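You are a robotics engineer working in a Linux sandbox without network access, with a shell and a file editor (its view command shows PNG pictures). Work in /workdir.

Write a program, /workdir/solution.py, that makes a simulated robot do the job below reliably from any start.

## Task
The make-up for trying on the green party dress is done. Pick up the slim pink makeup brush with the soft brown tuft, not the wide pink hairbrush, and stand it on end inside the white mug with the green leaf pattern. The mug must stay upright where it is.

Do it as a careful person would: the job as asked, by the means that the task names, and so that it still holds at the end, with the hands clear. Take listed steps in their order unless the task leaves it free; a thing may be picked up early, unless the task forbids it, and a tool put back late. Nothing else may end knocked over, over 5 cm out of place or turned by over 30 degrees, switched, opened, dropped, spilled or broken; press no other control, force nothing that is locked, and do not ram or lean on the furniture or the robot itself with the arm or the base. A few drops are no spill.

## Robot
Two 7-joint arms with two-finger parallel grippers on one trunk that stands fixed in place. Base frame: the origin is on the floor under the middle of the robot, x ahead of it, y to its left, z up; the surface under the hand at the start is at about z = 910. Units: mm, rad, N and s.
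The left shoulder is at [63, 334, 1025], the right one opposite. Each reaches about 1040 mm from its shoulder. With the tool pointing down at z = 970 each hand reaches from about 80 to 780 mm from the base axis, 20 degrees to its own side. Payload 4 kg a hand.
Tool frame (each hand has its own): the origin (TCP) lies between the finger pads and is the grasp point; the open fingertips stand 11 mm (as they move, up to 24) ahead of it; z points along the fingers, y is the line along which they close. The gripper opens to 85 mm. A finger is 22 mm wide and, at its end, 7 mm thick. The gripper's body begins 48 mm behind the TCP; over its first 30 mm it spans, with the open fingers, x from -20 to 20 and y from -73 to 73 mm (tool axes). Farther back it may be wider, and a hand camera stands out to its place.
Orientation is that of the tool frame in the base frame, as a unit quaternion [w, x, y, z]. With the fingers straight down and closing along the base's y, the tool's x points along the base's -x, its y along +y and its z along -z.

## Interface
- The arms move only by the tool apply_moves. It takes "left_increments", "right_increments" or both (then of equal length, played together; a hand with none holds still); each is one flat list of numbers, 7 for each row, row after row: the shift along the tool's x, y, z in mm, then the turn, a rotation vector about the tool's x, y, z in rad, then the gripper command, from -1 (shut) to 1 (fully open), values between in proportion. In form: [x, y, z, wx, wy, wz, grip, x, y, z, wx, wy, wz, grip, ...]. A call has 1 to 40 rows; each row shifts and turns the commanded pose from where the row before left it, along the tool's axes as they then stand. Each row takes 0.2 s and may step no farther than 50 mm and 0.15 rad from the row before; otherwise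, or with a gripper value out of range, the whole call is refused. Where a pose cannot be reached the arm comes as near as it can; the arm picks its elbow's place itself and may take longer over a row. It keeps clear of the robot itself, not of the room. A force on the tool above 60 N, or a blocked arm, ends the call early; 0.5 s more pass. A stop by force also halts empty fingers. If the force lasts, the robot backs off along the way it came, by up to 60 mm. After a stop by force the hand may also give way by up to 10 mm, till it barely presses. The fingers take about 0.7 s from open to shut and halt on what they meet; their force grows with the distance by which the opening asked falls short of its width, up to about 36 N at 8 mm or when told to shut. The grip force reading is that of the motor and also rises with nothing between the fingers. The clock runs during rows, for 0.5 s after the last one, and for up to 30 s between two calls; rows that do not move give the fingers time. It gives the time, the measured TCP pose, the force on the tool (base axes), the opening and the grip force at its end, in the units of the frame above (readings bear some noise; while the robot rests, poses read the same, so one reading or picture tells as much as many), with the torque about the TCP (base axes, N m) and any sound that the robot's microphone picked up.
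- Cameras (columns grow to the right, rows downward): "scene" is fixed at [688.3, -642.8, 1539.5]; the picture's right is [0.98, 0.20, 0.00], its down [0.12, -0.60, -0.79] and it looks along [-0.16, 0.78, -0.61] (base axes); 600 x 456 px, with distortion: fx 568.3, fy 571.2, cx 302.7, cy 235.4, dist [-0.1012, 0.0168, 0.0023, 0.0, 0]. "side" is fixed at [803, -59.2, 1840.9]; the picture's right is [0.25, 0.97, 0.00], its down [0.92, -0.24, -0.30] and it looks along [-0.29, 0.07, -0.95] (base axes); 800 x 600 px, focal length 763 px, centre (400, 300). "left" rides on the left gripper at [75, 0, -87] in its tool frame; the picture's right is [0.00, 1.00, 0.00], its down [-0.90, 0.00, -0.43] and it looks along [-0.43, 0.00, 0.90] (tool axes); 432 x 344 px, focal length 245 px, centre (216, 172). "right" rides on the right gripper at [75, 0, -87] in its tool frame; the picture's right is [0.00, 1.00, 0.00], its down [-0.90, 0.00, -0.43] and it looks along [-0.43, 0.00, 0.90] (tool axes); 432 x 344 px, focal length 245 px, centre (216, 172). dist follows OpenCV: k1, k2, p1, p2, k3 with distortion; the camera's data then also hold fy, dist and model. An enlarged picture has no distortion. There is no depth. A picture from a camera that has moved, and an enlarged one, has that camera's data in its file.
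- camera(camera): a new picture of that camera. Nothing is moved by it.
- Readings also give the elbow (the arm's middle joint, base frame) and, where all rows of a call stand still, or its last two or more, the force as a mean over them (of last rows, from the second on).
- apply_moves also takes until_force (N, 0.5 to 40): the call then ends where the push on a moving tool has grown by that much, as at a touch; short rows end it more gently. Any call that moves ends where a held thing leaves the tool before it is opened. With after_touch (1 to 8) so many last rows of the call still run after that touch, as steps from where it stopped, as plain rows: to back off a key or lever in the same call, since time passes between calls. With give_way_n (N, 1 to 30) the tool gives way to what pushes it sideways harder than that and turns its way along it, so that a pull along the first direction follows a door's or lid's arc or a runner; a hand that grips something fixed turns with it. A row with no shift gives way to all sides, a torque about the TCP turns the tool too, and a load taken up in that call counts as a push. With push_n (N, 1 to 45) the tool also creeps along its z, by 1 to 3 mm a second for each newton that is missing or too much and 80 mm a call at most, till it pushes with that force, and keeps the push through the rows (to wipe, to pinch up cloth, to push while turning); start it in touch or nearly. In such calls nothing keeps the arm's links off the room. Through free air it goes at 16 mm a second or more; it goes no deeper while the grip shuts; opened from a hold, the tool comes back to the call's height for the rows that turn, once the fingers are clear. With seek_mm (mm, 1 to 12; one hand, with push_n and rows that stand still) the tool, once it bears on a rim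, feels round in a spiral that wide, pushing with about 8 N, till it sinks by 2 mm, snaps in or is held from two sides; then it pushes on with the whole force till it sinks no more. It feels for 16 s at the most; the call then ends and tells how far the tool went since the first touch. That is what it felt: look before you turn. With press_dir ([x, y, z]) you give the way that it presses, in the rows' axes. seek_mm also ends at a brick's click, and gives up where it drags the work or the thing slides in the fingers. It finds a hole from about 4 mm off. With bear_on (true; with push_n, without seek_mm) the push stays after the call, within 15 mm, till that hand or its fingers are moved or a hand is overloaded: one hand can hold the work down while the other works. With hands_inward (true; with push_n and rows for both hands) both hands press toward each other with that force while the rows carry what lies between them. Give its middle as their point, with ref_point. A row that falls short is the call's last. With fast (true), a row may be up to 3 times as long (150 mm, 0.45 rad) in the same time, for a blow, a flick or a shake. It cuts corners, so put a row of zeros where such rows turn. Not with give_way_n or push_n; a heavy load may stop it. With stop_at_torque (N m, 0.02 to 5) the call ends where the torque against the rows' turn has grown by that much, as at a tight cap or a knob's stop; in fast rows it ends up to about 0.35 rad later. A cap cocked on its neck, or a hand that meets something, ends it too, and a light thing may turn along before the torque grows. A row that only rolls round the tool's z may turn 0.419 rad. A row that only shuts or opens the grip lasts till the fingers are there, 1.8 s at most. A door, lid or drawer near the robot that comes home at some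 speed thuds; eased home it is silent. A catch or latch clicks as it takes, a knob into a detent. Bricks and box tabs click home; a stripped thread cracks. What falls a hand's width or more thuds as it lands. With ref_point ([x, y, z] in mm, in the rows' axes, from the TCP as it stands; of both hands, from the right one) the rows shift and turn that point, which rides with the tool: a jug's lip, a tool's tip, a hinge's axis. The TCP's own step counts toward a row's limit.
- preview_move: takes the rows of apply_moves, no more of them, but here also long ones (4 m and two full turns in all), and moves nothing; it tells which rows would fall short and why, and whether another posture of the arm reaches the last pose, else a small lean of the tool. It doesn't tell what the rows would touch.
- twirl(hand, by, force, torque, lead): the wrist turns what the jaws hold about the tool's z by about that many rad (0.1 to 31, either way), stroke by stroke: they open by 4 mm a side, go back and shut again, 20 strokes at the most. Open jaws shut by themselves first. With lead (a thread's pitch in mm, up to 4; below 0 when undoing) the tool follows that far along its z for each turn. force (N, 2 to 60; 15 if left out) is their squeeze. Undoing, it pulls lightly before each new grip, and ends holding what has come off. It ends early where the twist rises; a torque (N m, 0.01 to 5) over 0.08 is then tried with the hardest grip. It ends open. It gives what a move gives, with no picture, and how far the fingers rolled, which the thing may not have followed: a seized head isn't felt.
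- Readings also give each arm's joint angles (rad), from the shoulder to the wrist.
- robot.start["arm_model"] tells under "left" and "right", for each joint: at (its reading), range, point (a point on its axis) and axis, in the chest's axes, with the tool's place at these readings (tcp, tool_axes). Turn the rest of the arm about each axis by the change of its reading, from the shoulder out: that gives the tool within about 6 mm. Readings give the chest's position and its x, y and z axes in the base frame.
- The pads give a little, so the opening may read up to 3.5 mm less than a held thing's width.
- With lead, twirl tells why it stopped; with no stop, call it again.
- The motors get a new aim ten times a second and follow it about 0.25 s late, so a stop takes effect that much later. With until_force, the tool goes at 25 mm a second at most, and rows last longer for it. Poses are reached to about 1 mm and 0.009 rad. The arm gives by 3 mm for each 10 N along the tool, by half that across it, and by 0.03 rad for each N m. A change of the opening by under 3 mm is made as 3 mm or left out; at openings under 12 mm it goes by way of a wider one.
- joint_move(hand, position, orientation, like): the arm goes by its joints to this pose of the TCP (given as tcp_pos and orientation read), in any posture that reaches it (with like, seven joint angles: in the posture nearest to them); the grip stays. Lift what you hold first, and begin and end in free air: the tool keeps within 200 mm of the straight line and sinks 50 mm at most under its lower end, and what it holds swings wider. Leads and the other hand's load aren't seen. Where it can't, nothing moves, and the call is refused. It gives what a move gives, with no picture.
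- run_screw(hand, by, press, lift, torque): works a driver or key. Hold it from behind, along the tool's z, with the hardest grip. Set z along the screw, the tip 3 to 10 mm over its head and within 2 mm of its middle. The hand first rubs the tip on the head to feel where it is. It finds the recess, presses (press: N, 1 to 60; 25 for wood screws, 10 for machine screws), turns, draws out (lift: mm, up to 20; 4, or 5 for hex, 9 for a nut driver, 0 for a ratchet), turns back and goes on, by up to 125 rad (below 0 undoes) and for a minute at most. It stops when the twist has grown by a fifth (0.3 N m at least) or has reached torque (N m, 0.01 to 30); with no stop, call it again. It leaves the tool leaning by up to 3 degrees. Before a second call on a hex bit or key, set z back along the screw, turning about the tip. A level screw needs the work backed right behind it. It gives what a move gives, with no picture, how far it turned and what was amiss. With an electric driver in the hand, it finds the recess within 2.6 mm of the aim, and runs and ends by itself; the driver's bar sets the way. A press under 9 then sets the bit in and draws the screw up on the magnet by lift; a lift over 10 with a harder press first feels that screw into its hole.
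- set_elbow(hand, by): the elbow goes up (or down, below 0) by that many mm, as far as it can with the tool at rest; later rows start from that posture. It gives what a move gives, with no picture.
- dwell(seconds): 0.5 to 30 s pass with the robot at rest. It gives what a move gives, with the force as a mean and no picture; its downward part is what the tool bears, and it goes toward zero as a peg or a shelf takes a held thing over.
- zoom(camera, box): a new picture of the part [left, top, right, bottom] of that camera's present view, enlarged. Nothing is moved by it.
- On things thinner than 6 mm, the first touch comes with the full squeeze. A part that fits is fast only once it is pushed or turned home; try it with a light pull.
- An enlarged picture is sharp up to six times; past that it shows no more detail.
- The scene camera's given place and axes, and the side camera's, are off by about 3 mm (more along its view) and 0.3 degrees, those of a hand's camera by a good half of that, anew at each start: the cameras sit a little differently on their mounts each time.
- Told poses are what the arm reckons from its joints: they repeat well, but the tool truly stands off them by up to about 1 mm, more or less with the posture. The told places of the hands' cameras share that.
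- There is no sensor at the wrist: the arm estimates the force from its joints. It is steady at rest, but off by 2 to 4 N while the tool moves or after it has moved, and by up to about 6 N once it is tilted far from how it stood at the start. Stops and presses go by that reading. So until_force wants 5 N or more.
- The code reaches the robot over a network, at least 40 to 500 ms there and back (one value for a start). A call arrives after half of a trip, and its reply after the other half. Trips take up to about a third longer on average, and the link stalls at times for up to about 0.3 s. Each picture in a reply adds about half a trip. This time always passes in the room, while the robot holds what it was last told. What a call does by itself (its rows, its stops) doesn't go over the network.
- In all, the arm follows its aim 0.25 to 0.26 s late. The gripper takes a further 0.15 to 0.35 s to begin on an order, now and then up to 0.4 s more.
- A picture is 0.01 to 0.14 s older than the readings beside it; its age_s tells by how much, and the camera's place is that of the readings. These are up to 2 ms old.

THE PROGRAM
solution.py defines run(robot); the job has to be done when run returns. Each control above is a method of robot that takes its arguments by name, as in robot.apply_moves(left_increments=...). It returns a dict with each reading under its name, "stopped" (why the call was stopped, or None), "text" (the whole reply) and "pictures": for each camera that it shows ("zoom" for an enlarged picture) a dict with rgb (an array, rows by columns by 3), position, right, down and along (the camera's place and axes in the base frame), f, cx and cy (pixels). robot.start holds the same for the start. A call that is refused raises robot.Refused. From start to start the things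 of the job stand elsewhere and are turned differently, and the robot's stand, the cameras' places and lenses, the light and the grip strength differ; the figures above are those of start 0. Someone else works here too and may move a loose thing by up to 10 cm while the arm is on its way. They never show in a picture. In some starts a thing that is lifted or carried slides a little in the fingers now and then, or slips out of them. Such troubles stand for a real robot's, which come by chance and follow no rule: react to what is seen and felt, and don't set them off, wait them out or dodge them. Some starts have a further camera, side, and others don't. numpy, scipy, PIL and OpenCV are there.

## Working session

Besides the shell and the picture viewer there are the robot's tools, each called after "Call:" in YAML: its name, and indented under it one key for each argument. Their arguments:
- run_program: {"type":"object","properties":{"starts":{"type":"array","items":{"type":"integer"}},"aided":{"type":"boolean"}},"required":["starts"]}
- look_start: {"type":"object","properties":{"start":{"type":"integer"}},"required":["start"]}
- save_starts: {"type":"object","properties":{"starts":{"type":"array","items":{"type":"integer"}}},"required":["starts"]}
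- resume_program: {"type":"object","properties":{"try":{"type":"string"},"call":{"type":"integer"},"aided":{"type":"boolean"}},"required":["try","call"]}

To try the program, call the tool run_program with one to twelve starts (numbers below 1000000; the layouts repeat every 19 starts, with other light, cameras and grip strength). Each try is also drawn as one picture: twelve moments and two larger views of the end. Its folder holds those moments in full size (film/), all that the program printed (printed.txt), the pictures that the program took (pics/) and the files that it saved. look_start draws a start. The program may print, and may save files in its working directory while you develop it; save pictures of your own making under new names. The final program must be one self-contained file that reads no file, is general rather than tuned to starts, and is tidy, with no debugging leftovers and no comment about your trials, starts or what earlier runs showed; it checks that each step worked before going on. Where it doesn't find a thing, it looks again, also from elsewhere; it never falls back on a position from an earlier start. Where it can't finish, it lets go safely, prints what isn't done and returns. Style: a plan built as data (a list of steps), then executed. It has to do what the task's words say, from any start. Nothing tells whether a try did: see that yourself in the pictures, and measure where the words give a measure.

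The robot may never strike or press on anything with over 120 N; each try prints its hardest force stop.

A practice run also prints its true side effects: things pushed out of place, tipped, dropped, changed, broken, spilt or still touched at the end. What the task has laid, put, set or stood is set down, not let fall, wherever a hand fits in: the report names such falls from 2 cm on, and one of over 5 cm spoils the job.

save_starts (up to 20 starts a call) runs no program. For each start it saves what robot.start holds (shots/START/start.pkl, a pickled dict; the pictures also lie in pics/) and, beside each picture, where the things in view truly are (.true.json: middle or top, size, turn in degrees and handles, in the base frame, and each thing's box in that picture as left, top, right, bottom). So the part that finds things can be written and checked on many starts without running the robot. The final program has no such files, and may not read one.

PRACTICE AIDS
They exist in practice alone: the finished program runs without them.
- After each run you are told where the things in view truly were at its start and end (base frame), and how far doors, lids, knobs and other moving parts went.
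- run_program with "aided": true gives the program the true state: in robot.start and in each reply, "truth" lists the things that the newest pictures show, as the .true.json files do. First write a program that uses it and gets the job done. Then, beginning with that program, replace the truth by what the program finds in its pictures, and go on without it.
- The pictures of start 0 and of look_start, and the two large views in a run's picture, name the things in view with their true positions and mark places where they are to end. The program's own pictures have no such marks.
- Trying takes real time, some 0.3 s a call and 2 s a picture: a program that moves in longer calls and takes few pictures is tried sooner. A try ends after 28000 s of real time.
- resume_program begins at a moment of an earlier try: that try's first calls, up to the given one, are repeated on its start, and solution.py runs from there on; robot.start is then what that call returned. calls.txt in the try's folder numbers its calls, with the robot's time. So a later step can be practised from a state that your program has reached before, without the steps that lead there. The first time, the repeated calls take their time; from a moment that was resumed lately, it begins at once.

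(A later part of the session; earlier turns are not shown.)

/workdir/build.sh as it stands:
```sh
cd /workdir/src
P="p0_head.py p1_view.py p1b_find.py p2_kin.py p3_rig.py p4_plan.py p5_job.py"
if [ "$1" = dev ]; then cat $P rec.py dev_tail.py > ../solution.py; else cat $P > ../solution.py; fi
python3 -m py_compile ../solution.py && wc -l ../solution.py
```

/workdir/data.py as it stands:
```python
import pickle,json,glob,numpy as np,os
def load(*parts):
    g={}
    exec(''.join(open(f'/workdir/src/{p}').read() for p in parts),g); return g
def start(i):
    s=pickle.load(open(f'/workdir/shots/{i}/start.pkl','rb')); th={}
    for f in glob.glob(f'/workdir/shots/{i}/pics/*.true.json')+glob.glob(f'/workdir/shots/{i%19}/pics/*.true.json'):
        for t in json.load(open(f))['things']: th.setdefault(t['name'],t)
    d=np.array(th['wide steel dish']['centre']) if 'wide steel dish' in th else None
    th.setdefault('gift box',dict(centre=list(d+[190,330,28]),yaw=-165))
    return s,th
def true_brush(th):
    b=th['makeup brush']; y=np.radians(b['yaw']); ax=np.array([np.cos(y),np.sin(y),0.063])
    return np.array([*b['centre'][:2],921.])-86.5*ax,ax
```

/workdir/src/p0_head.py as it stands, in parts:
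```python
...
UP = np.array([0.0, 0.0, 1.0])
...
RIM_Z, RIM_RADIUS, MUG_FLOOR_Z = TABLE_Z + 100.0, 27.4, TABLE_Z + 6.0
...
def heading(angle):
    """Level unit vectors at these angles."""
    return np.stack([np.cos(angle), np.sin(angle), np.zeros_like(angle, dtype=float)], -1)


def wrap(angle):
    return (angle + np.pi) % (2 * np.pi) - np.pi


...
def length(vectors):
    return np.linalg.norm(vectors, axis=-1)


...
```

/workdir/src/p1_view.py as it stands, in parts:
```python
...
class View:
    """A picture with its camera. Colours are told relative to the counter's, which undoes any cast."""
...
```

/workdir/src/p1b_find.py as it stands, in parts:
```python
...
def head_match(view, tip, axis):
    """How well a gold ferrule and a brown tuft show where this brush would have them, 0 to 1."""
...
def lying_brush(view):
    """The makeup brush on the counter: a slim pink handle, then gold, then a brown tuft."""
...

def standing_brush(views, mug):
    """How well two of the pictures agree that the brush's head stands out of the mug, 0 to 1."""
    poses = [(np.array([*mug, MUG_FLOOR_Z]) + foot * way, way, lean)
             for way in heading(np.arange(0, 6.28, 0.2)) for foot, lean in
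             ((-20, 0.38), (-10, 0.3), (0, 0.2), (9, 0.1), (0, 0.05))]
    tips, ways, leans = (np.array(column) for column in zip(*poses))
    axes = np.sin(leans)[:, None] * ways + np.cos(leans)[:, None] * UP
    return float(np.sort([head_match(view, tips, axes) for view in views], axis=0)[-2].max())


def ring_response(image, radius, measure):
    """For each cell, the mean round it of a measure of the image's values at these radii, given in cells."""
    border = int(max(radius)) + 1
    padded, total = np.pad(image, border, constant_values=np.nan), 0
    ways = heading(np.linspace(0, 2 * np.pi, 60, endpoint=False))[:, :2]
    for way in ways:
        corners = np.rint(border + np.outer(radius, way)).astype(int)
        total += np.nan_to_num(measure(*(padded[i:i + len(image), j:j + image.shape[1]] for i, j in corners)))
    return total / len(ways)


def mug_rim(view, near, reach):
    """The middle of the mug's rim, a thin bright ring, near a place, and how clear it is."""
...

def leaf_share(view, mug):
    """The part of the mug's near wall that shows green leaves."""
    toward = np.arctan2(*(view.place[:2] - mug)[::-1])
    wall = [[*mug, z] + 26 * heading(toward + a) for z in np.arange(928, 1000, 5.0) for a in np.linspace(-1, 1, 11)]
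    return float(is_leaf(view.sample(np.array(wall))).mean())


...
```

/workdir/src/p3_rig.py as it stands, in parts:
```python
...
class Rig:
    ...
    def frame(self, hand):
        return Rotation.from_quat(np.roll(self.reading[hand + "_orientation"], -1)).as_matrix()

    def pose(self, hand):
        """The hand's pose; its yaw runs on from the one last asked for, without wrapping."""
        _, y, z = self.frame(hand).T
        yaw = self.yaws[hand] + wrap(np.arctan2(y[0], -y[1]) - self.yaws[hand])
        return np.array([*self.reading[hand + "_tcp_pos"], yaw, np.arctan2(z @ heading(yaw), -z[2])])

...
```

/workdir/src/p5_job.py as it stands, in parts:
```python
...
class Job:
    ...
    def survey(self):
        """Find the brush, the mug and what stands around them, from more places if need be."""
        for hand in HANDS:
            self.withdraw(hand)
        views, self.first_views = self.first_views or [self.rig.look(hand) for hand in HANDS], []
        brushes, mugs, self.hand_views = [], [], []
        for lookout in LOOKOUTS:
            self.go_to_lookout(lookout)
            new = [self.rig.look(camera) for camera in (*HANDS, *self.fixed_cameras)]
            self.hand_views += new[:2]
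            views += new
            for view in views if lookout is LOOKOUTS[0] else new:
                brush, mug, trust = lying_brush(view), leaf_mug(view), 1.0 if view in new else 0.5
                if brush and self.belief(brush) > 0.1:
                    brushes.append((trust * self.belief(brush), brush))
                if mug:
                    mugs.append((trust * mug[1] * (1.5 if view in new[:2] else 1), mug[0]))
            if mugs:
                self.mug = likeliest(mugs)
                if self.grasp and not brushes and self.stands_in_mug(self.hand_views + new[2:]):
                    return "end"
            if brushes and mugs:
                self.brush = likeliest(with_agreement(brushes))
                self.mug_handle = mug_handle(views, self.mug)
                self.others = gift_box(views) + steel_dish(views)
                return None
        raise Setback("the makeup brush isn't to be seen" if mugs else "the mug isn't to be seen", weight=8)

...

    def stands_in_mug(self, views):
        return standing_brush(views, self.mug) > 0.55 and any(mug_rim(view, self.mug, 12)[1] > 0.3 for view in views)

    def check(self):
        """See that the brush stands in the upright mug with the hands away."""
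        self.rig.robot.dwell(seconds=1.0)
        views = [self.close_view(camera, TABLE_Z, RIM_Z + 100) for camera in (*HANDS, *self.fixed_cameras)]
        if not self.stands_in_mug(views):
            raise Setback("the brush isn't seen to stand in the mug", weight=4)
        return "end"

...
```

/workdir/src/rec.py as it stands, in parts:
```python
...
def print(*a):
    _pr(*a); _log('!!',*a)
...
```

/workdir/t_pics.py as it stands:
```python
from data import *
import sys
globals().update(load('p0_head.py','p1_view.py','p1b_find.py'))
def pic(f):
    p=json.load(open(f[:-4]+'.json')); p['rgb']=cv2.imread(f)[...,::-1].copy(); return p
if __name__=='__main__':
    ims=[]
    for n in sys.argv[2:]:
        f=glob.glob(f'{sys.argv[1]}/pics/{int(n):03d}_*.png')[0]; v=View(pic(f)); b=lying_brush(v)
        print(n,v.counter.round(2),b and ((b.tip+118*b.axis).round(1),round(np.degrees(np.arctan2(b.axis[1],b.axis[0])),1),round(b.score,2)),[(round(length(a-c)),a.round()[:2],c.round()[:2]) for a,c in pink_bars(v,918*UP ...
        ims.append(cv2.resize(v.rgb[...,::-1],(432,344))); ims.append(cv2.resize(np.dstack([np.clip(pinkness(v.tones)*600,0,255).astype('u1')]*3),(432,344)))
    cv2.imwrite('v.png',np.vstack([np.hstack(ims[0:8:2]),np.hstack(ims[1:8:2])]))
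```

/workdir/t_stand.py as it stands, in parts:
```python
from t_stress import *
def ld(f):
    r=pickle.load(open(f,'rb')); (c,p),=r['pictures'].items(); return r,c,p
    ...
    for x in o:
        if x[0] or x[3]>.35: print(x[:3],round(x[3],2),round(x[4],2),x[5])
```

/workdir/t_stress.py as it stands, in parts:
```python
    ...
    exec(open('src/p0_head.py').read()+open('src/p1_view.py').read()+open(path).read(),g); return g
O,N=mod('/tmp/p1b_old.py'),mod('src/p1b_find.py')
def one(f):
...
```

View /workdir/v.png

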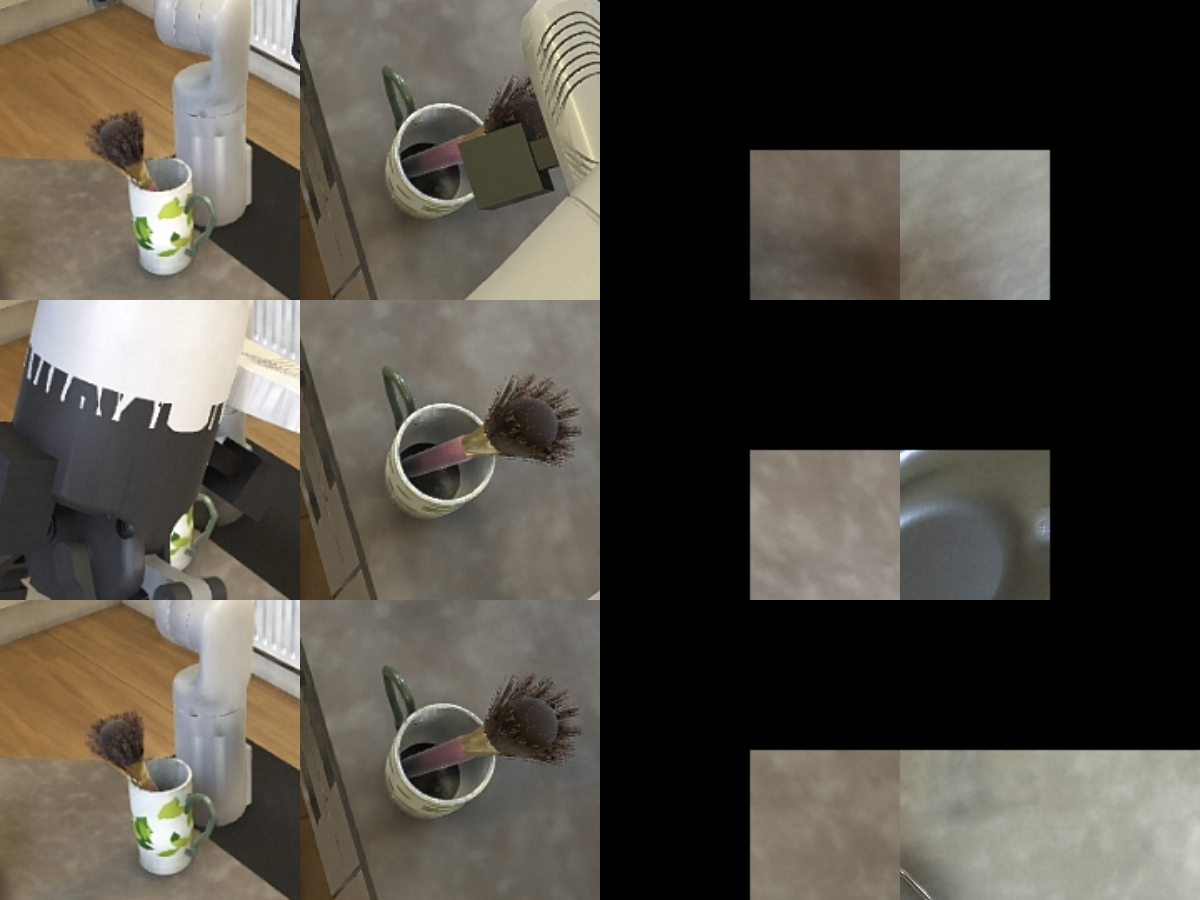

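```bash
cd /workdir && python3 - <<'E'
import glob,re,numpy as np
tot=0
for f in sorted(glob.glob('runs/*/dev.txt')):
    last={};step=''
    for l in open(f):
        if l.startswith('=='): step=l[3:].strip(); tot+=step=='approach'
        m=re.match(r'   #(\d+) t=\S+ (?:joint )?(left|right) (?:n=(\d+) )?\[(.*?)\]',l)
        if m:
            p=np.array(m[4].split(','),float)
            if m[3] and int(m[3])>20 and m[2] in last and np.linalg.norm(p-last[m[2]])<30: print(f,step,l[:200].strip())
            last[m[2]]=p
print(tot)
import pickle
from data import *
globals().update(load('p0_head.py'))
for f in sorted(glob.glob('runs/018_start33/0[01]*_camera.pkl'))[:7]:
    r=pickle.load(open(f,'rb'))['reading']; y=Rotation.from_quat(np.roll(r['left_orientation'],-1)).as_matrix()[:,1]; print(f[-14:],np.arctan2(y[0],-y[1]))
E
```

```text
runs/007_start1/dev.txt take #68 t=85.0 left n=26 [367.1, 111.9, 1012.6] w=44.8 F=[-2.3, -0.2, 1.9] q=[1.29, 1.0, 1.91, 1.67, -0.94, 2.05, -3.06] stop=None ['left hand out of reach, approached as far as the arm can: row 10 (ro
runs/009_start10/dev.txt carry #25 t=26.9 left n=27 [468.5, 179.6, 978.5] w=0.0 F=[-0.9, 2.0, -0.9] q=[0.55, 0.47, 0.37, 1.51, -0.21, 1.35, -0.19] stop=stopped in row 1 (left hand): the held thing left the tool; the commanded po
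runs/009_start7/dev.txt carry #51 t=71.7 left n=25 [439.1, 6.4, 978.6] w=0.0 F=[2.2, -0.6, -0.5] q=[0.29, 0.59, -0.2, 1.4, -0.39, 1.3, 1.93] stop=stopped in row 1 (left hand): the held thing left the tool; the commanded pose is
runs/018_start33/dev.txt approach #12 t=21.2 left n=29 [399.8, 189.4, 1229.1] w=44.6 F=[0.6, -0.3, 1.6] q=[2.58, -0.92, 0.69, 1.33, 0.89, 2.05, 3.06] stop=None ['left hand out of reach, approached as far as the arm can: row 12 (row
136
004_camera.pkl 3.141592653589793
005_camera.pkl 3.141592653589793
006_camera.pkl 3.141592653589793
007_camera.pkl 3.141592653589793
014_camera.pkl 1.8319328845786411
015_camera.pkl 1.8319328845786411
018_camera.pkl 3.1376546311541653
```

```bash
cd /workdir && python3 - <<'E'
def edit(p,*pairs):
    s=open(p).read()
    for a,b in pairs:
        assert s.count(a)==1,a
        s=s.replace(a,b)
    open(p,'w').write(s)
edit('src/p3_rig.py',
('''        """The hand's pose; its yaw runs on from the one last asked for, without wrapping."""
        _, y, z = self.frame(hand).T
        yaw = self.yaws[hand] + wrap(np.arctan2(y[0], -y[1]) - self.yaws[hand])
''','''        """The hand's pose; its yaw runs on from the one last told or asked for, without wrapping."""
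        _, y, z = self.frame(hand).T
        yaw = self.yaws[hand] = self.yaws[hand] + wrap(np.arctan2(y[0], -y[1]) - self.yaws[hand])
'''))
s=open('src/p1b_find.py').read()
old=s[s.index('def standing_brush'):s.index('def ring_response')]
edit('src/p1b_find.py',(old,''),
('def leaf_share(view, mug):','''def stands_in_mug(views, mug):
    """Whether the mug's rim shows, and two of the pictures agree that the brush's head stands out of it."""
    poses = [(foot * way + MUG_FLOOR_Z * UP, np.sin(lean) * way + np.cos(lean) * UP)
             for way in heading(np.arange(0, 6.28, 0.2)) for foot, lean in
             ((-20, 0.42), (-17, 0.36), (-10, 0.3), (0, 0.2), (9, 0.1), (0, 0.05))]
    tips, axes = np.swapaxes(poses, 0, 1)
    rims = [mug_rim(view, mug, 14) for view in views]
    matches = [head_match(view, tips + [*(rim if clear > 0.2 else mug), 0], axes)
               for view, (rim, clear) in zip(views, rims)]
    return max(clear for _, clear in rims) > 0.3 and np.sort(matches, axis=0)[-2].max() > 0.55


def leaf_share(view, mug):'''))
s=open('src/p5_job.py').read()
old=s[s.index('    def stands_in_mug'):s.index('    def check(self)')]
edit('src/p5_job.py',(old,''),
('self.stands_in_mug(self.hand_views + new[2:])','stands_in_mug(self.hand_views + new[2:], self.mug)'),
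('self.stands_in_mug(views)','stands_in_mug(views, self.mug)'))
s=open('t_stand.py').read()
s=s.replace("def ld(f):","""src=open('src/p1b_find.py').read()
exec(src[src.index('def stands_in_mug'):src.index('def leaf_share')].replace('stands_in_mug','standing_brush').replace('> 0.55',''),N)
def ld(f):""").replace("round(x[3],2),round(x[4],2)","round(float(x[3]),2),round(float(x[4]),2)")
open('t_stand.py','w').write(s)
E
python3 t_stand.py | cut -c1-70
```

```text
neg 173 [0.   0.11 1.   1.  ]
(0, 'runs/011_start33', 45) 0.44 0.0 0
(1, 'runs/017_start212', 62) 1.0 0.96 [np.float64(1.0), np.float64(1.0
(1, 'runs/017_start213', 36) 1.0 1.0 [np.float64(0.96), np.float64(1.0
(1, 'runs/017_start214', 37) 1.0 1.0 [np.float64(1.0), np.float64(1.0)
(1, 'runs/017_start215', 47) 1.0 1.0 [np.float64(1.0), np.float64(1.0)
(1, 'runs/017_start217', 41) 1.0 1.0 [np.float64(0.96), np.float64(1.0
(1, 'runs/017_start218', 37) 1.0 0.96 [np.float64(0.96), np.float64(1.
(1, 'runs/017_start219', 41) 1.0 0.96 [np.float64(0.87), np.float64(1.
(1, 'runs/017_start220', 37) 1.0 1.0 [np.float64(1.0), np.float64(1.0)
(1, 'runs/017_start221', 40) 1.0 1.0 [np.float64(1.0), np.float64(1.0)
(1, 'runs/017_start222', 61) 1.0 1.0 [np.float64(1.0), np.float64(1.0)
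(1, 'runs/017_start223', 41) 1.0 1.0 [np.float64(1.0), np.float64(1.0)
(1, 'runs/018_start10', 44) 1.0 1.0 [np.float64(1.0), 0, np.float64(1.
(1, 'runs/018_start25', 45) 1.0 1.0 [0, np.float64(1.0), np.float64(1.
(0, 'runs/018_start33', 58) 1.0 0.0 0
(0, 'runs/018_start33', 64) 1.0 1.0 0
(0, 'runs/018_start33', 76) 0.97 0.0 0
(0, 'runs/018_start33', 92) 1.0 0.0 0
(0, 'runs/018_start33', 98) 0.97 0.97 0
(0, 'runs/018_start33', 110) 0.97 0.0 0
(0, 'runs/018_start33', 125) 1.0 0.0 0
(0, 'runs/018_start33', 131) 1.0 1.0 0
(0, 'runs/018_start33', 143) 0.97 0.0 0
```

```bash
cd /workdir && sh build.sh && awk 'length>120' solution.py | wc -l; grep -n -i -E 'open\(|pickle|truth|start [0-9]|trial|debug|_log|inject' solution.py; python3 - <<'E'
import ast,re
src=open('/workdir/solution.py').read(); t=ast.parse(src)
names=[n.name for n in ast.walk(t) if isinstance(n,(ast.FunctionDef,ast.ClassDef))]+[x.id for n in t.body if isinstance(n,ast.Assign) for x in ast.walk(n.targets[0]) if isinstance(x,ast.Name)]
print('unused:',[n for n in names if len(re.findall(r'\b'+n+r'\b',src))<2])
E
cp solution.py good_v4.py
```

```text
1297 ../solution.py
0
unused: ['run']
```

Call:
run_program:
  starts: [224,225,226,227,228,229,230,231,232,233,234,235]

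```text
start 224: the program ran to its end; ended at 97 s after 73 calls; force stops 0; side effects: none; picture: runs/019_start224/film.png
truly, at the start (base frame, mm): makeup brush middle [318.0, 32.0, 926.0], turned -21.0 degrees; leaf mug top [604.0, -136.0, 916.0], turned 75.0 degrees; leaf-pattern mug middle [609.0, -119.0, 960.0], turned 75.0 degrees; wide steel dish middle [560.0, -370.0, 930.0], turned 180.0 degrees; delivery note middle [420.0, 220.0, 911.0], its own corners [[361.0, 279.0, 910.0], [342.0, 191.0, 910.0], [479.0, 161.0, 910.0], [498.0, 249.0, 910.0]], 100% lying open; gift box lid middle [750.0, -40.0, 1007.0], turned -165.0 degrees; gift box middle [750.0, -40.0, 958.0], turned -165.0 degrees
truly, at the end (base frame, mm): makeup brush middle [612.0, -138.0, 999.0], turned 2.0 degrees; leaf mug top [604.0, -136.0, 916.0], turned 75.0 degrees; leaf-pattern mug middle [609.0, -119.0, 960.0], turned 75.0 degrees; gift box lid middle [750.0, -40.0, 1007.0], turned -165.0 degrees; delivery note middle [420.0, 220.0, 911.0], its own corners [[361.0, 279.0, 910.0], [342.0, 191.0, 910.0], [479.0, 161.0, 910.0], [498.0, 249.0, 910.0]], 100% lying open; gift box middle [750.0, -40.0, 958.0], turned -165.0 degrees; wide steel dish middle [560.0, -370.0, 930.0], turned 180.0 degrees
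take: the brush doesn't show under the hand
Done: the makeup brush stands in the leaf mug.

start 225: the program ran to its end; ended at 177 s after 134 calls; force stops 0; side effects: none; picture: runs/019_start225/film.png
truly, at the start (base frame, mm): makeup brush middle [362.0, -45.0, 926.0], turned -24.0 degrees; leaf mug top [416.0, 77.0, 916.0], turned -24.0 degrees; leaf-pattern mug middle [433.0, 70.0, 960.0], turned -24.0 degrees; wide steel dish middle [510.0, -270.0, 930.0], turned 180.0 degrees; delivery note middle [370.0, 320.0, 911.0], its own corners [[311.0, 378.0, 910.0], [292.0, 290.0, 910.0], [429.0, 261.0, 910.0], [448.0, 349.0, 910.0]], 100% lying open; gift box lid middle [700.0, 60.0, 1007.0], turned -165.0 degrees; gift box middle [700.0, 60.0, 958.0], turned -165.0 degrees; cutlery chest top drawer middle [391.0, 102.0, 770.0], slid to 0.0 (shut 0.0, open 400.0)
truly, at the end (base frame, mm): makeup brush middle [428.0, 71.0, 998.0], turned 5.0 degrees; leaf mug top [416.0, 77.0, 916.0], turned -24.0 degrees; leaf-pattern mug middle [433.0, 70.0, 960.0], turned -24.0 degrees; delivery note middle [370.0, 320.0, 911.0], its own corners [[311.0, 378.0, 910.0], [292.0, 290.0, 910.0], [429.0, 261.0, 910.0], [448.0, 349.0, 910.0]], 100% lying open; gift box lid middle [700.0, 60.0, 1007.0], turned -165.0 degrees; gift box middle [700.0, 60.0, 958.0], turned -165.0 degrees; cutlery chest top drawer middle [391.0, 102.0, 770.0], slid to 0.0 (shut 0.0, open 400.0)
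truly, parts that move: cutlery chest top drawer slides from 0 (shut) to 400 (open) mm: 0 at the start, 0 to 0 on the way, 0 at the end
take: the brush doesn't show under the hand
carry: the brush left the fingers
carry: the brush left the fingers
Done: the makeup brush stands in the leaf mug.

start 226: the program ran to its end; ended at 64 s after 50 calls; force stops 0; side effects: none; picture: runs/019_start226/film.png
truly, at the start (base frame, mm): makeup brush middle [327.0, 119.0, 926.0], turned 108.0 degrees; leaf mug top [612.0, 5.0, 916.0], turned -57.0 degrees; delivery note middle [470.0, 270.0, 911.0], its own corners [[411.0, 328.0, 910.0], [392.0, 240.0, 910.0], [529.0, 211.0, 910.0], [548.0, 299.0, 910.0]], 100% lying open; leaf-pattern mug middle [622.0, -10.0, 960.0], turned -57.0 degrees; wide steel dish middle [610.0, -320.0, 930.0], turned 180.0 degrees
truly, at the end (base frame, mm): makeup brush middle [610.0, -3.0, 1000.0], turned -86.0 degrees; leaf mug top [612.0, 5.0, 916.0], turned -57.0 degrees; leaf-pattern mug middle [622.0, -10.0, 960.0], turned -57.0 degrees; delivery note middle [470.0, 270.0, 911.0], its own corners [[411.0, 328.0, 910.0], [392.0, 240.0, 910.0], [529.0, 211.0, 910.0], [548.0, 299.0, 910.0]], 100% lying open; gift box lid middle [800.0, 10.0, 1007.0], turned -165.0 degrees; gift box middle [800.0, 10.0, 958.0], turned -165.0 degrees; wide steel dish middle [610.0, -320.0, 930.0], turned 180.0 degrees
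Done: the makeup brush stands in the leaf mug.

start 227: the program ran to its end; ended at 59 s after 51 calls; force stops 0; side effects: none; picture: runs/019_start227/film.png
truly, at the start (base frame, mm): makeup brush middle [423.0, 120.0, 926.0], turned -109.0 degrees; leaf mug top [296.0, -40.0, 916.0], turned -119.0 degrees; delivery note middle [420.0, 270.0, 911.0], its own corners [[361.0, 328.0, 910.0], [342.0, 240.0, 910.0], [479.0, 211.0, 910.0], [498.0, 299.0, 910.0]], 100% lying open; leaf-pattern mug middle [287.0, -56.0, 960.0], turned -119.0 degrees; wide steel dish middle [560.0, -320.0, 930.0], turned 180.0 degrees; gift box lid middle [750.0, 10.0, 1007.0], turned -165.0 degrees; cutlery chest top drawer middle [441.0, 52.0, 770.0], slid to 0.0 (shut 0.0, open 400.0); gift box middle [750.0, 10.0, 958.0], turned -165.0 degrees
truly, at the end (base frame, mm): makeup brush middle [292.0, -47.0, 1000.0], turned -109.0 degrees; leaf mug top [296.0, -40.0, 916.0], turned -119.0 degrees; leaf-pattern mug middle [287.0, -56.0, 960.0], turned -119.0 degrees; delivery note middle [420.0, 270.0, 911.0], its own corners [[361.0, 328.0, 910.0], [342.0, 240.0, 910.0], [479.0, 211.0, 910.0], [498.0, 299.0, 910.0]], 100% lying open; cutlery chest top drawer middle [441.0, 52.0, 770.0], slid to 0.0 (shut 0.0, open 400.0); gift box lid middle [750.0, 10.0, 1007.0], turned -165.0 degrees
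truly, parts that move: cutlery chest top drawer slides from 0 (shut) to 400 (open) mm: 0 at the start, 0 to 0 on the way, 0 at the end; cutlery chest middle drawer slides from 0 (shut) to 400 (open) mm: 0 at the start, 0 to 0 on the way, 0 at the end
Done: the makeup brush stands in the leaf mug.

start 228: the program ran to its end; ended at 142 s after 110 calls; force stops 0; side effects: none; picture: runs/019_start228/film.png
truly, at the start (base frame, mm): makeup brush middle [774.0, 104.0, 926.0], turned -24.0 degrees; leaf mug top [582.0, -147.0, 916.0], turned -15.0 degrees; delivery note middle [470.0, 220.0, 911.0], its own corners [[411.0, 278.0, 910.0], [392.0, 190.0, 910.0], [529.0, 161.0, 910.0], [548.0, 249.0, 910.0]], 100% lying open; leaf-pattern mug middle [599.0, -152.0, 960.0], turned -15.0 degrees; wide steel dish middle [610.0, -370.0, 930.0], turned 180.0 degrees; gift box lid middle [800.0, -40.0, 1007.0], turned -165.0 degrees
truly, at the end (base frame, mm): makeup brush middle [590.0, -149.0, 999.0], turned -13.0 degrees; leaf mug top [582.0, -147.0, 916.0], turned -15.0 degrees; leaf-pattern mug middle [599.0, -152.0, 960.0], turned -15.0 degrees; wide steel dish middle [610.0, -370.0, 930.0], turned 180.0 degrees; gift box lid middle [800.0, -40.0, 1007.0], turned -165.0 degrees; gift box middle [800.0, -40.0, 958.0], turned -165.0 degrees; delivery note middle [470.0, 220.0, 911.0], its own corners [[411.0, 278.0, 910.0], [392.0, 190.0, 910.0], [529.0, 161.0, 910.0], [548.0, 249.0, 910.0]], 100% lying open
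lift: the brush left the fingers
Done: the makeup brush stands in the leaf mug.

start 229: the program ran to its end; ended at 99 s after 76 calls; force stops 0; side effects: none; picture: runs/019_start229/film.png
truly, at the start (base frame, mm): makeup brush middle [349.0, 40.0, 926.0], turned 168.0 degrees; leaf mug top [404.0, -119.0, 916.0], turned 32.0 degrees; leaf-pattern mug middle [419.0, -109.0, 960.0], turned 32.0 degrees; delivery note middle [420.0, 270.0, 911.0], its own corners [[361.0, 329.0, 910.0], [342.0, 241.0, 910.0], [479.0, 211.0, 910.0], [498.0, 299.0, 910.0]], 100% lying open; wide steel dish middle [560.0, -320.0, 930.0], turned 180.0 degrees; gift box lid middle [750.0, 10.0, 1007.0], turned -165.0 degrees; cutlery chest top drawer middle [441.0, 53.0, 770.0], slid to 0.0 (shut 0.0, open 400.0); gift box middle [750.0, 10.0, 958.0], turned -165.0 degrees
truly, at the end (base frame, mm): makeup brush middle [399.0, -128.0, 999.0], turned -83.0 degrees; leaf mug top [404.0, -119.0, 916.0], turned 32.0 degrees; leaf-pattern mug middle [419.0, -109.0, 960.0], turned 32.0 degrees; delivery note middle [420.0, 270.0, 911.0], its own corners [[361.0, 329.0, 910.0], [342.0, 241.0, 910.0], [479.0, 211.0, 910.0], [498.0, 299.0, 910.0]], 100% lying open; gift box lid middle [750.0, 10.0, 1007.0], turned -165.0 degrees; cutlery chest top drawer middle [441.0, 53.0, 770.0], slid to 0.0 (shut 0.0, open 400.0); wide steel dish middle [560.0, -320.0, 930.0], turned 180.0 degrees; gift box middle [750.0, 10.0, 958.0], turned -165.0 degrees
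truly, parts that move: cutlery chest top drawer slides from 0 (shut) to 400 (open) mm: 0 at the start, 0 to 0 on the way, 0 at the end; cutlery chest middle drawer slides from 0 (shut) to 400 (open) mm: 0 at the start, 0 to 0 on the way, 0 at the end
take: the brush doesn't show under the hand
Done: the makeup brush stands in the leaf mug.

start 230: the program ran to its end; ended at 90 s after 73 calls; force stops 0; side effects: none; picture: runs/019_start230/film.png
truly, at the start (base frame, mm): makeup brush middle [522.0, 120.0, 926.0], turned -160.0 degrees; leaf mug top [515.0, -98.0, 916.0], turned -3.0 degrees; delivery note middle [470.0, 270.0, 911.0], its own corners [[411.0, 329.0, 910.0], [392.0, 241.0, 910.0], [529.0, 211.0, 910.0], [548.0, 299.0, 910.0]], 100% lying open; leaf-pattern mug middle [533.0, -99.0, 960.0], turned -3.0 degrees; cutlery chest top drawer middle [491.0, 53.0, 770.0], slid to 0.0 (shut 0.0, open 400.0); gift box lid middle [800.0, 10.0, 1007.0], turned -165.0 degrees; wide steel dish middle [610.0, -320.0, 930.0], turned 180.0 degrees; gift box middle [800.0, 10.0, 958.0], turned -165.0 degrees
truly, at the end (base frame, mm): makeup brush middle [515.0, -106.0, 1000.0], turned -82.0 degrees; leaf mug top [515.0, -98.0, 916.0], turned -2.0 degrees; leaf-pattern mug middle [533.0, -99.0, 960.0], turned -2.0 degrees; gift box lid middle [800.0, 10.0, 1007.0], turned -165.0 degrees; gift box middle [800.0, 10.0, 958.0], turned -165.0 degrees; delivery note middle [470.0, 270.0, 911.0], its own corners [[411.0, 329.0, 910.0], [392.0, 241.0, 910.0], [529.0, 211.0, 910.0], [548.0, 299.0, 910.0]], 100% lying open; wide steel dish middle [610.0, -320.0, 930.0], turned 180.0 degrees
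truly, parts that move: cutlery chest top drawer slides from 0 (shut) to 400 (open) mm: 0 at the start, 0 to 0 on the way, 0 at the end
take: the brush doesn't show under the hand
Done: the makeup brush stands in the leaf mug.

start 231: the program ran to its end; ended at 143 s after 106 calls; force stops 0; side effects: none; picture: runs/019_start231/film.png
truly, at the start (base frame, mm): makeup brush middle [369.0, -67.0, 926.0], turned -112.0 degrees; leaf mug top [540.0, -4.0, 916.0], turned 63.0 degrees; wide steel dish middle [510.0, -320.0, 930.0], turned 180.0 degrees; leaf-pattern mug middle [548.0, 12.0, 960.0], turned 63.0 degrees; delivery note middle [370.0, 270.0, 911.0], its own corners [[311.0, 329.0, 910.0], [292.0, 241.0, 910.0], [429.0, 211.0, 910.0], [448.0, 299.0, 910.0]], 100% lying open; gift box lid middle [700.0, 10.0, 1007.0], turned -165.0 degrees; gift box middle [700.0, 10.0, 958.0], turned -165.0 degrees
truly, at the end (base frame, mm): makeup brush middle [548.0, -1.0, 1000.0], turned -8.0 degrees; leaf mug top [540.0, -4.0, 916.0], turned 63.0 degrees; leaf-pattern mug middle [548.0, 12.0, 960.0], turned 63.0 degrees; gift box lid middle [700.0, 10.0, 1007.0], turned -165.0 degrees; delivery note middle [370.0, 270.0, 911.0], its own corners [[311.0, 329.0, 910.0], [292.0, 241.0, 910.0], [429.0, 211.0, 910.0], [448.0, 299.0, 910.0]], 100% lying open; gift box middle [700.0, 10.0, 958.0], turned -165.0 degrees; wide steel dish middle [510.0, -320.0, 930.0], turned 180.0 degrees
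carry: the brush left the fingers
lift: the brush left the fingers
Done: the makeup brush stands in the leaf mug.

start 232: the program ran to its end; ended at 46 s after 50 calls; force stops 0; side effects: none; picture: runs/019_start232/film.png
truly, at the start (base frame, mm): makeup brush middle [431.0, 113.0, 926.0], turned 165.0 degrees; leaf mug top [388.0, -101.0, 916.0], turned 163.0 degrees; leaf-pattern mug middle [371.0, -96.0, 960.0], turned 163.0 degrees; wide steel dish middle [560.0, -320.0, 930.0], turned 180.0 degrees; delivery note middle [420.0, 270.0, 911.0], its own corners [[361.0, 328.0, 910.0], [342.0, 240.0, 910.0], [479.0, 211.0, 910.0], [498.0, 299.0, 910.0]], 100% lying open; cutlery chest top drawer middle [441.0, 52.0, 770.0], slid to 0.0 (shut 0.0, open 400.0); gift box lid middle [750.0, 10.0, 1007.0], turned -165.0 degrees; gift box middle [750.0, 10.0, 958.0], turned -165.0 degrees
truly, at the end (base frame, mm): makeup brush middle [387.0, -109.0, 1000.0], turned -91.0 degrees; leaf mug top [388.0, -101.0, 916.0], turned 163.0 degrees; leaf-pattern mug middle [371.0, -96.0, 960.0], turned 163.0 degrees; delivery note middle [420.0, 270.0, 911.0], its own corners [[361.0, 328.0, 910.0], [342.0, 240.0, 910.0], [479.0, 211.0, 910.0], [498.0, 299.0, 910.0]], 100% lying open; cutlery chest top drawer middle [441.0, 52.0, 770.0], slid to 0.0 (shut 0.0, open 400.0); gift box lid middle [750.0, 10.0, 1007.0], turned -165.0 degrees; gift box middle [750.0, 10.0, 958.0], turned -165.0 degrees; wide steel dish middle [560.0, -320.0, 930.0], turned 180.0 degrees
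truly, parts that move: cutlery chest top drawer slides from 0 (shut) to 400 (open) mm: 0 at the start, 0 to 0 on the way, 0 at the end; cutlery chest middle drawer slides from 0 (shut) to 400 (open) mm: 0 at the start, 0 to 0 on the way, 0 at the end
Done: the makeup brush stands in the leaf mug.

start 233: the program ran to its end; ended at 96 s after 81 calls; force stops 0; side effects: none; picture: runs/019_start233/film.png
truly, at the start (base frame, mm): makeup brush middle [306.0, -55.0, 926.0], turned -4.0 degrees; leaf mug top [434.0, -130.0, 916.0], turned 169.0 degrees; leaf-pattern mug middle [416.0, -127.0, 960.0], turned 169.0 degrees; gift box lid middle [700.0, 10.0, 1007.0], turned -165.0 degrees; gift box middle [700.0, 10.0, 958.0], turned -165.0 degrees; delivery note middle [370.0, 270.0, 911.0], its own corners [[311.0, 328.0, 910.0], [292.0, 240.0, 910.0], [429.0, 211.0, 910.0], [448.0, 299.0, 910.0]], 100% lying open; wide steel dish middle [510.0, -320.0, 930.0], turned 180.0 degrees; cutlery chest top drawer middle [391.0, 52.0, 770.0], slid to 0.0 (shut 0.0, open 400.0)
truly, at the end (base frame, mm): makeup brush middle [442.0, -134.0, 1000.0], turned -3.0 degrees; leaf mug top [434.0, -130.0, 916.0], turned 169.0 degrees; wide steel dish middle [510.0, -320.0, 930.0], turned 180.0 degrees; leaf-pattern mug middle [416.0, -127.0, 960.0], turned 169.0 degrees; gift box lid middle [700.0, 10.0, 1007.0], turned -165.0 degrees; cutlery chest top drawer middle [391.0, 52.0, 770.0], slid to 0.0 (shut 0.0, open 400.0); gift box middle [700.0, 10.0, 958.0], turned -165.0 degrees
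truly, parts that move: cutlery chest top drawer slides from 0 (shut) to 400 (open) mm: 0 at the start, 0 to 0 on the way, 0 at the end
carry: the brush left the fingers
Done: the makeup brush stands in the leaf mug.

start 234: the program ran to its end; ended at 56 s after 52 calls; force stops 0; side effects: none; picture: runs/019_start234/film.png
truly, at the start (base frame, mm): makeup brush middle [592.0, 97.0, 926.0], turned 159.0 degrees; leaf mug top [385.0, -14.0, 916.0], turned -113.0 degrees; leaf-pattern mug middle [378.0, -31.0, 960.0], turned -113.0 degrees; delivery note middle [470.0, 270.0, 911.0], its own corners [[411.0, 328.0, 910.0], [392.0, 240.0, 910.0], [529.0, 211.0, 910.0], [548.0, 299.0, 910.0]], 100% lying open; wide steel dish middle [610.0, -320.0, 930.0], turned 180.0 degrees; cutlery chest top drawer middle [491.0, 52.0, 770.0], slid to 0.0 (shut 0.0, open 400.0)
truly, at the end (base frame, mm): makeup brush middle [385.0, -22.0, 1000.0], turned -70.0 degrees; leaf mug top [385.0, -14.0, 916.0], turned -113.0 degrees; leaf-pattern mug middle [378.0, -31.0, 960.0], turned -113.0 degrees; delivery note middle [470.0, 270.0, 911.0], its own corners [[411.0, 328.0, 910.0], [392.0, 240.0, 910.0], [529.0, 211.0, 910.0], [548.0, 299.0, 910.0]], 100% lying open; cutlery chest top drawer middle [491.0, 52.0, 770.0], slid to 0.0 (shut 0.0, open 400.0)
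truly, parts that move: cutlery chest top drawer slides from 0 (shut) to 400 (open) mm: 0 at the start, 0 to 0 on the way, 0 at the end; cutlery chest middle drawer slides from 0 (shut) to 400 (open) mm: 0 at the start, 0 to 0 on the way, 0 at the end
Done: the makeup brush stands in the leaf mug.

start 235: the program ran to its end; ended at 52 s after 49 calls; force stops 0; side effects: none; picture: runs/019_start235/film.png
truly, at the start (base frame, mm): makeup brush middle [359.0, 36.0, 926.0], turned 82.0 degrees; leaf mug top [363.0, -218.0, 916.0], turned -165.0 degrees; leaf-pattern mug middle [345.0, -223.0, 960.0], turned -165.0 degrees; wide steel dish middle [560.0, -320.0, 930.0], turned 180.0 degrees; delivery note middle [420.0, 270.0, 911.0], its own corners [[361.0, 328.0, 910.0], [342.0, 240.0, 910.0], [479.0, 211.0, 910.0], [498.0, 299.0, 910.0]], 100% lying open; gift box lid middle [750.0, 10.0, 1007.0], turned -165.0 degrees; cutlery chest top drawer middle [441.0, 52.0, 770.0], slid to 0.0 (shut 0.0, open 400.0)
truly, at the end (base frame, mm): makeup brush middle [369.0, -224.0, 999.0], turned -35.0 degrees; leaf mug top [363.0, -218.0, 916.0], turned -165.0 degrees; leaf-pattern mug middle [345.0, -223.0, 960.0], turned -165.0 degrees; wide steel dish middle [560.0, -320.0, 930.0], turned 180.0 degrees
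truly, parts that move: cutlery chest top drawer slides from 0 (shut) to 400 (open) mm: 0 at the start, 0 to 0 on the way, 0 at the end; cutlery chest middle drawer slides from 0 (shut) to 400 (open) mm: 0 at the start, 0 to 0 on the way, 0 at the end
Done: the makeup brush stands in the leaf mug.
```

```bash
cd /workdir && cat > t_slips.py <<'E'
from t_pics import *
for d in sorted(glob.glob(sys.argv[1])):
    txt=open(f'{d}/printed.txt').read()
    if txt.count('\n')<2: continue
    print(d, txt.replace('\n',' | '))
    last=None
    for f in sorted(glob.glob(f'{d}/pics/*.png')):
        if 'zoom' in f: continue
        v=View(pic(f)); b=lying_brush(v)
        if b and b.score>.6:
            c=(b.tip+87*b.axis)[:2]
            if last is None or length(c-last)>14: print('  ',os.path.basename(f),c.round(),round(np.degrees(np.arctan2(b.axis[1],b.axis[0]))),'' if last is None else f'moved {length(c-last):.0f}')
            last=c
E
python3 t_slips.py 'runs/019*'
```

```text
runs/019_start224 take: the brush doesn't show under the hand | Done: the makeup brush stands in the leaf mug. | 
   000_left.png [319.  35.] -21 
   026_left.png [373. -47.] -35 moved 97
runs/019_start225 take: the brush doesn't show under the hand | carry: the brush left the fingers | carry: the brush left the fingers | Done: the makeup brush stands in the leaf mug. | 
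   000_left.png [362. -44.] -24 
   021_right.png [332. -96.] -68 moved 60
   061_left.png [326. -79.] -67 moved 18
runs/019_start228 lift: the brush left the fingers | Done: the makeup brush stands in the leaf mug. | 
   000_scene.png [775. 103.] -25 
   071_left.png [503.  39.] 45 moved 274
runs/019_start229 take: the brush doesn't show under the hand | Done: the makeup brush stands in the leaf mug. | 
   000_scene.png [345.  41.] 167 
   021_right.png [349. -27.] -144 moved 69
runs/019_start230 take: the brush doesn't show under the hand | Done: the makeup brush stands in the leaf mug. | 
   000_left.png [522. 123.] -161 
   032_left.png [431.  96.] -161 moved 94
runs/019_start231 carry: the brush left the fingers | lift: the brush left the fingers | Done: the makeup brush stands in the leaf mug. | 
   000_left.png [370. -66.] -112 
   034_left.png [398. -23.] -85 moved 51
runs/019_start233 carry: the brush left the fingers | Done: the makeup brush stands in the leaf mug. | 
   000_right.png [304. -54.] -3 
```

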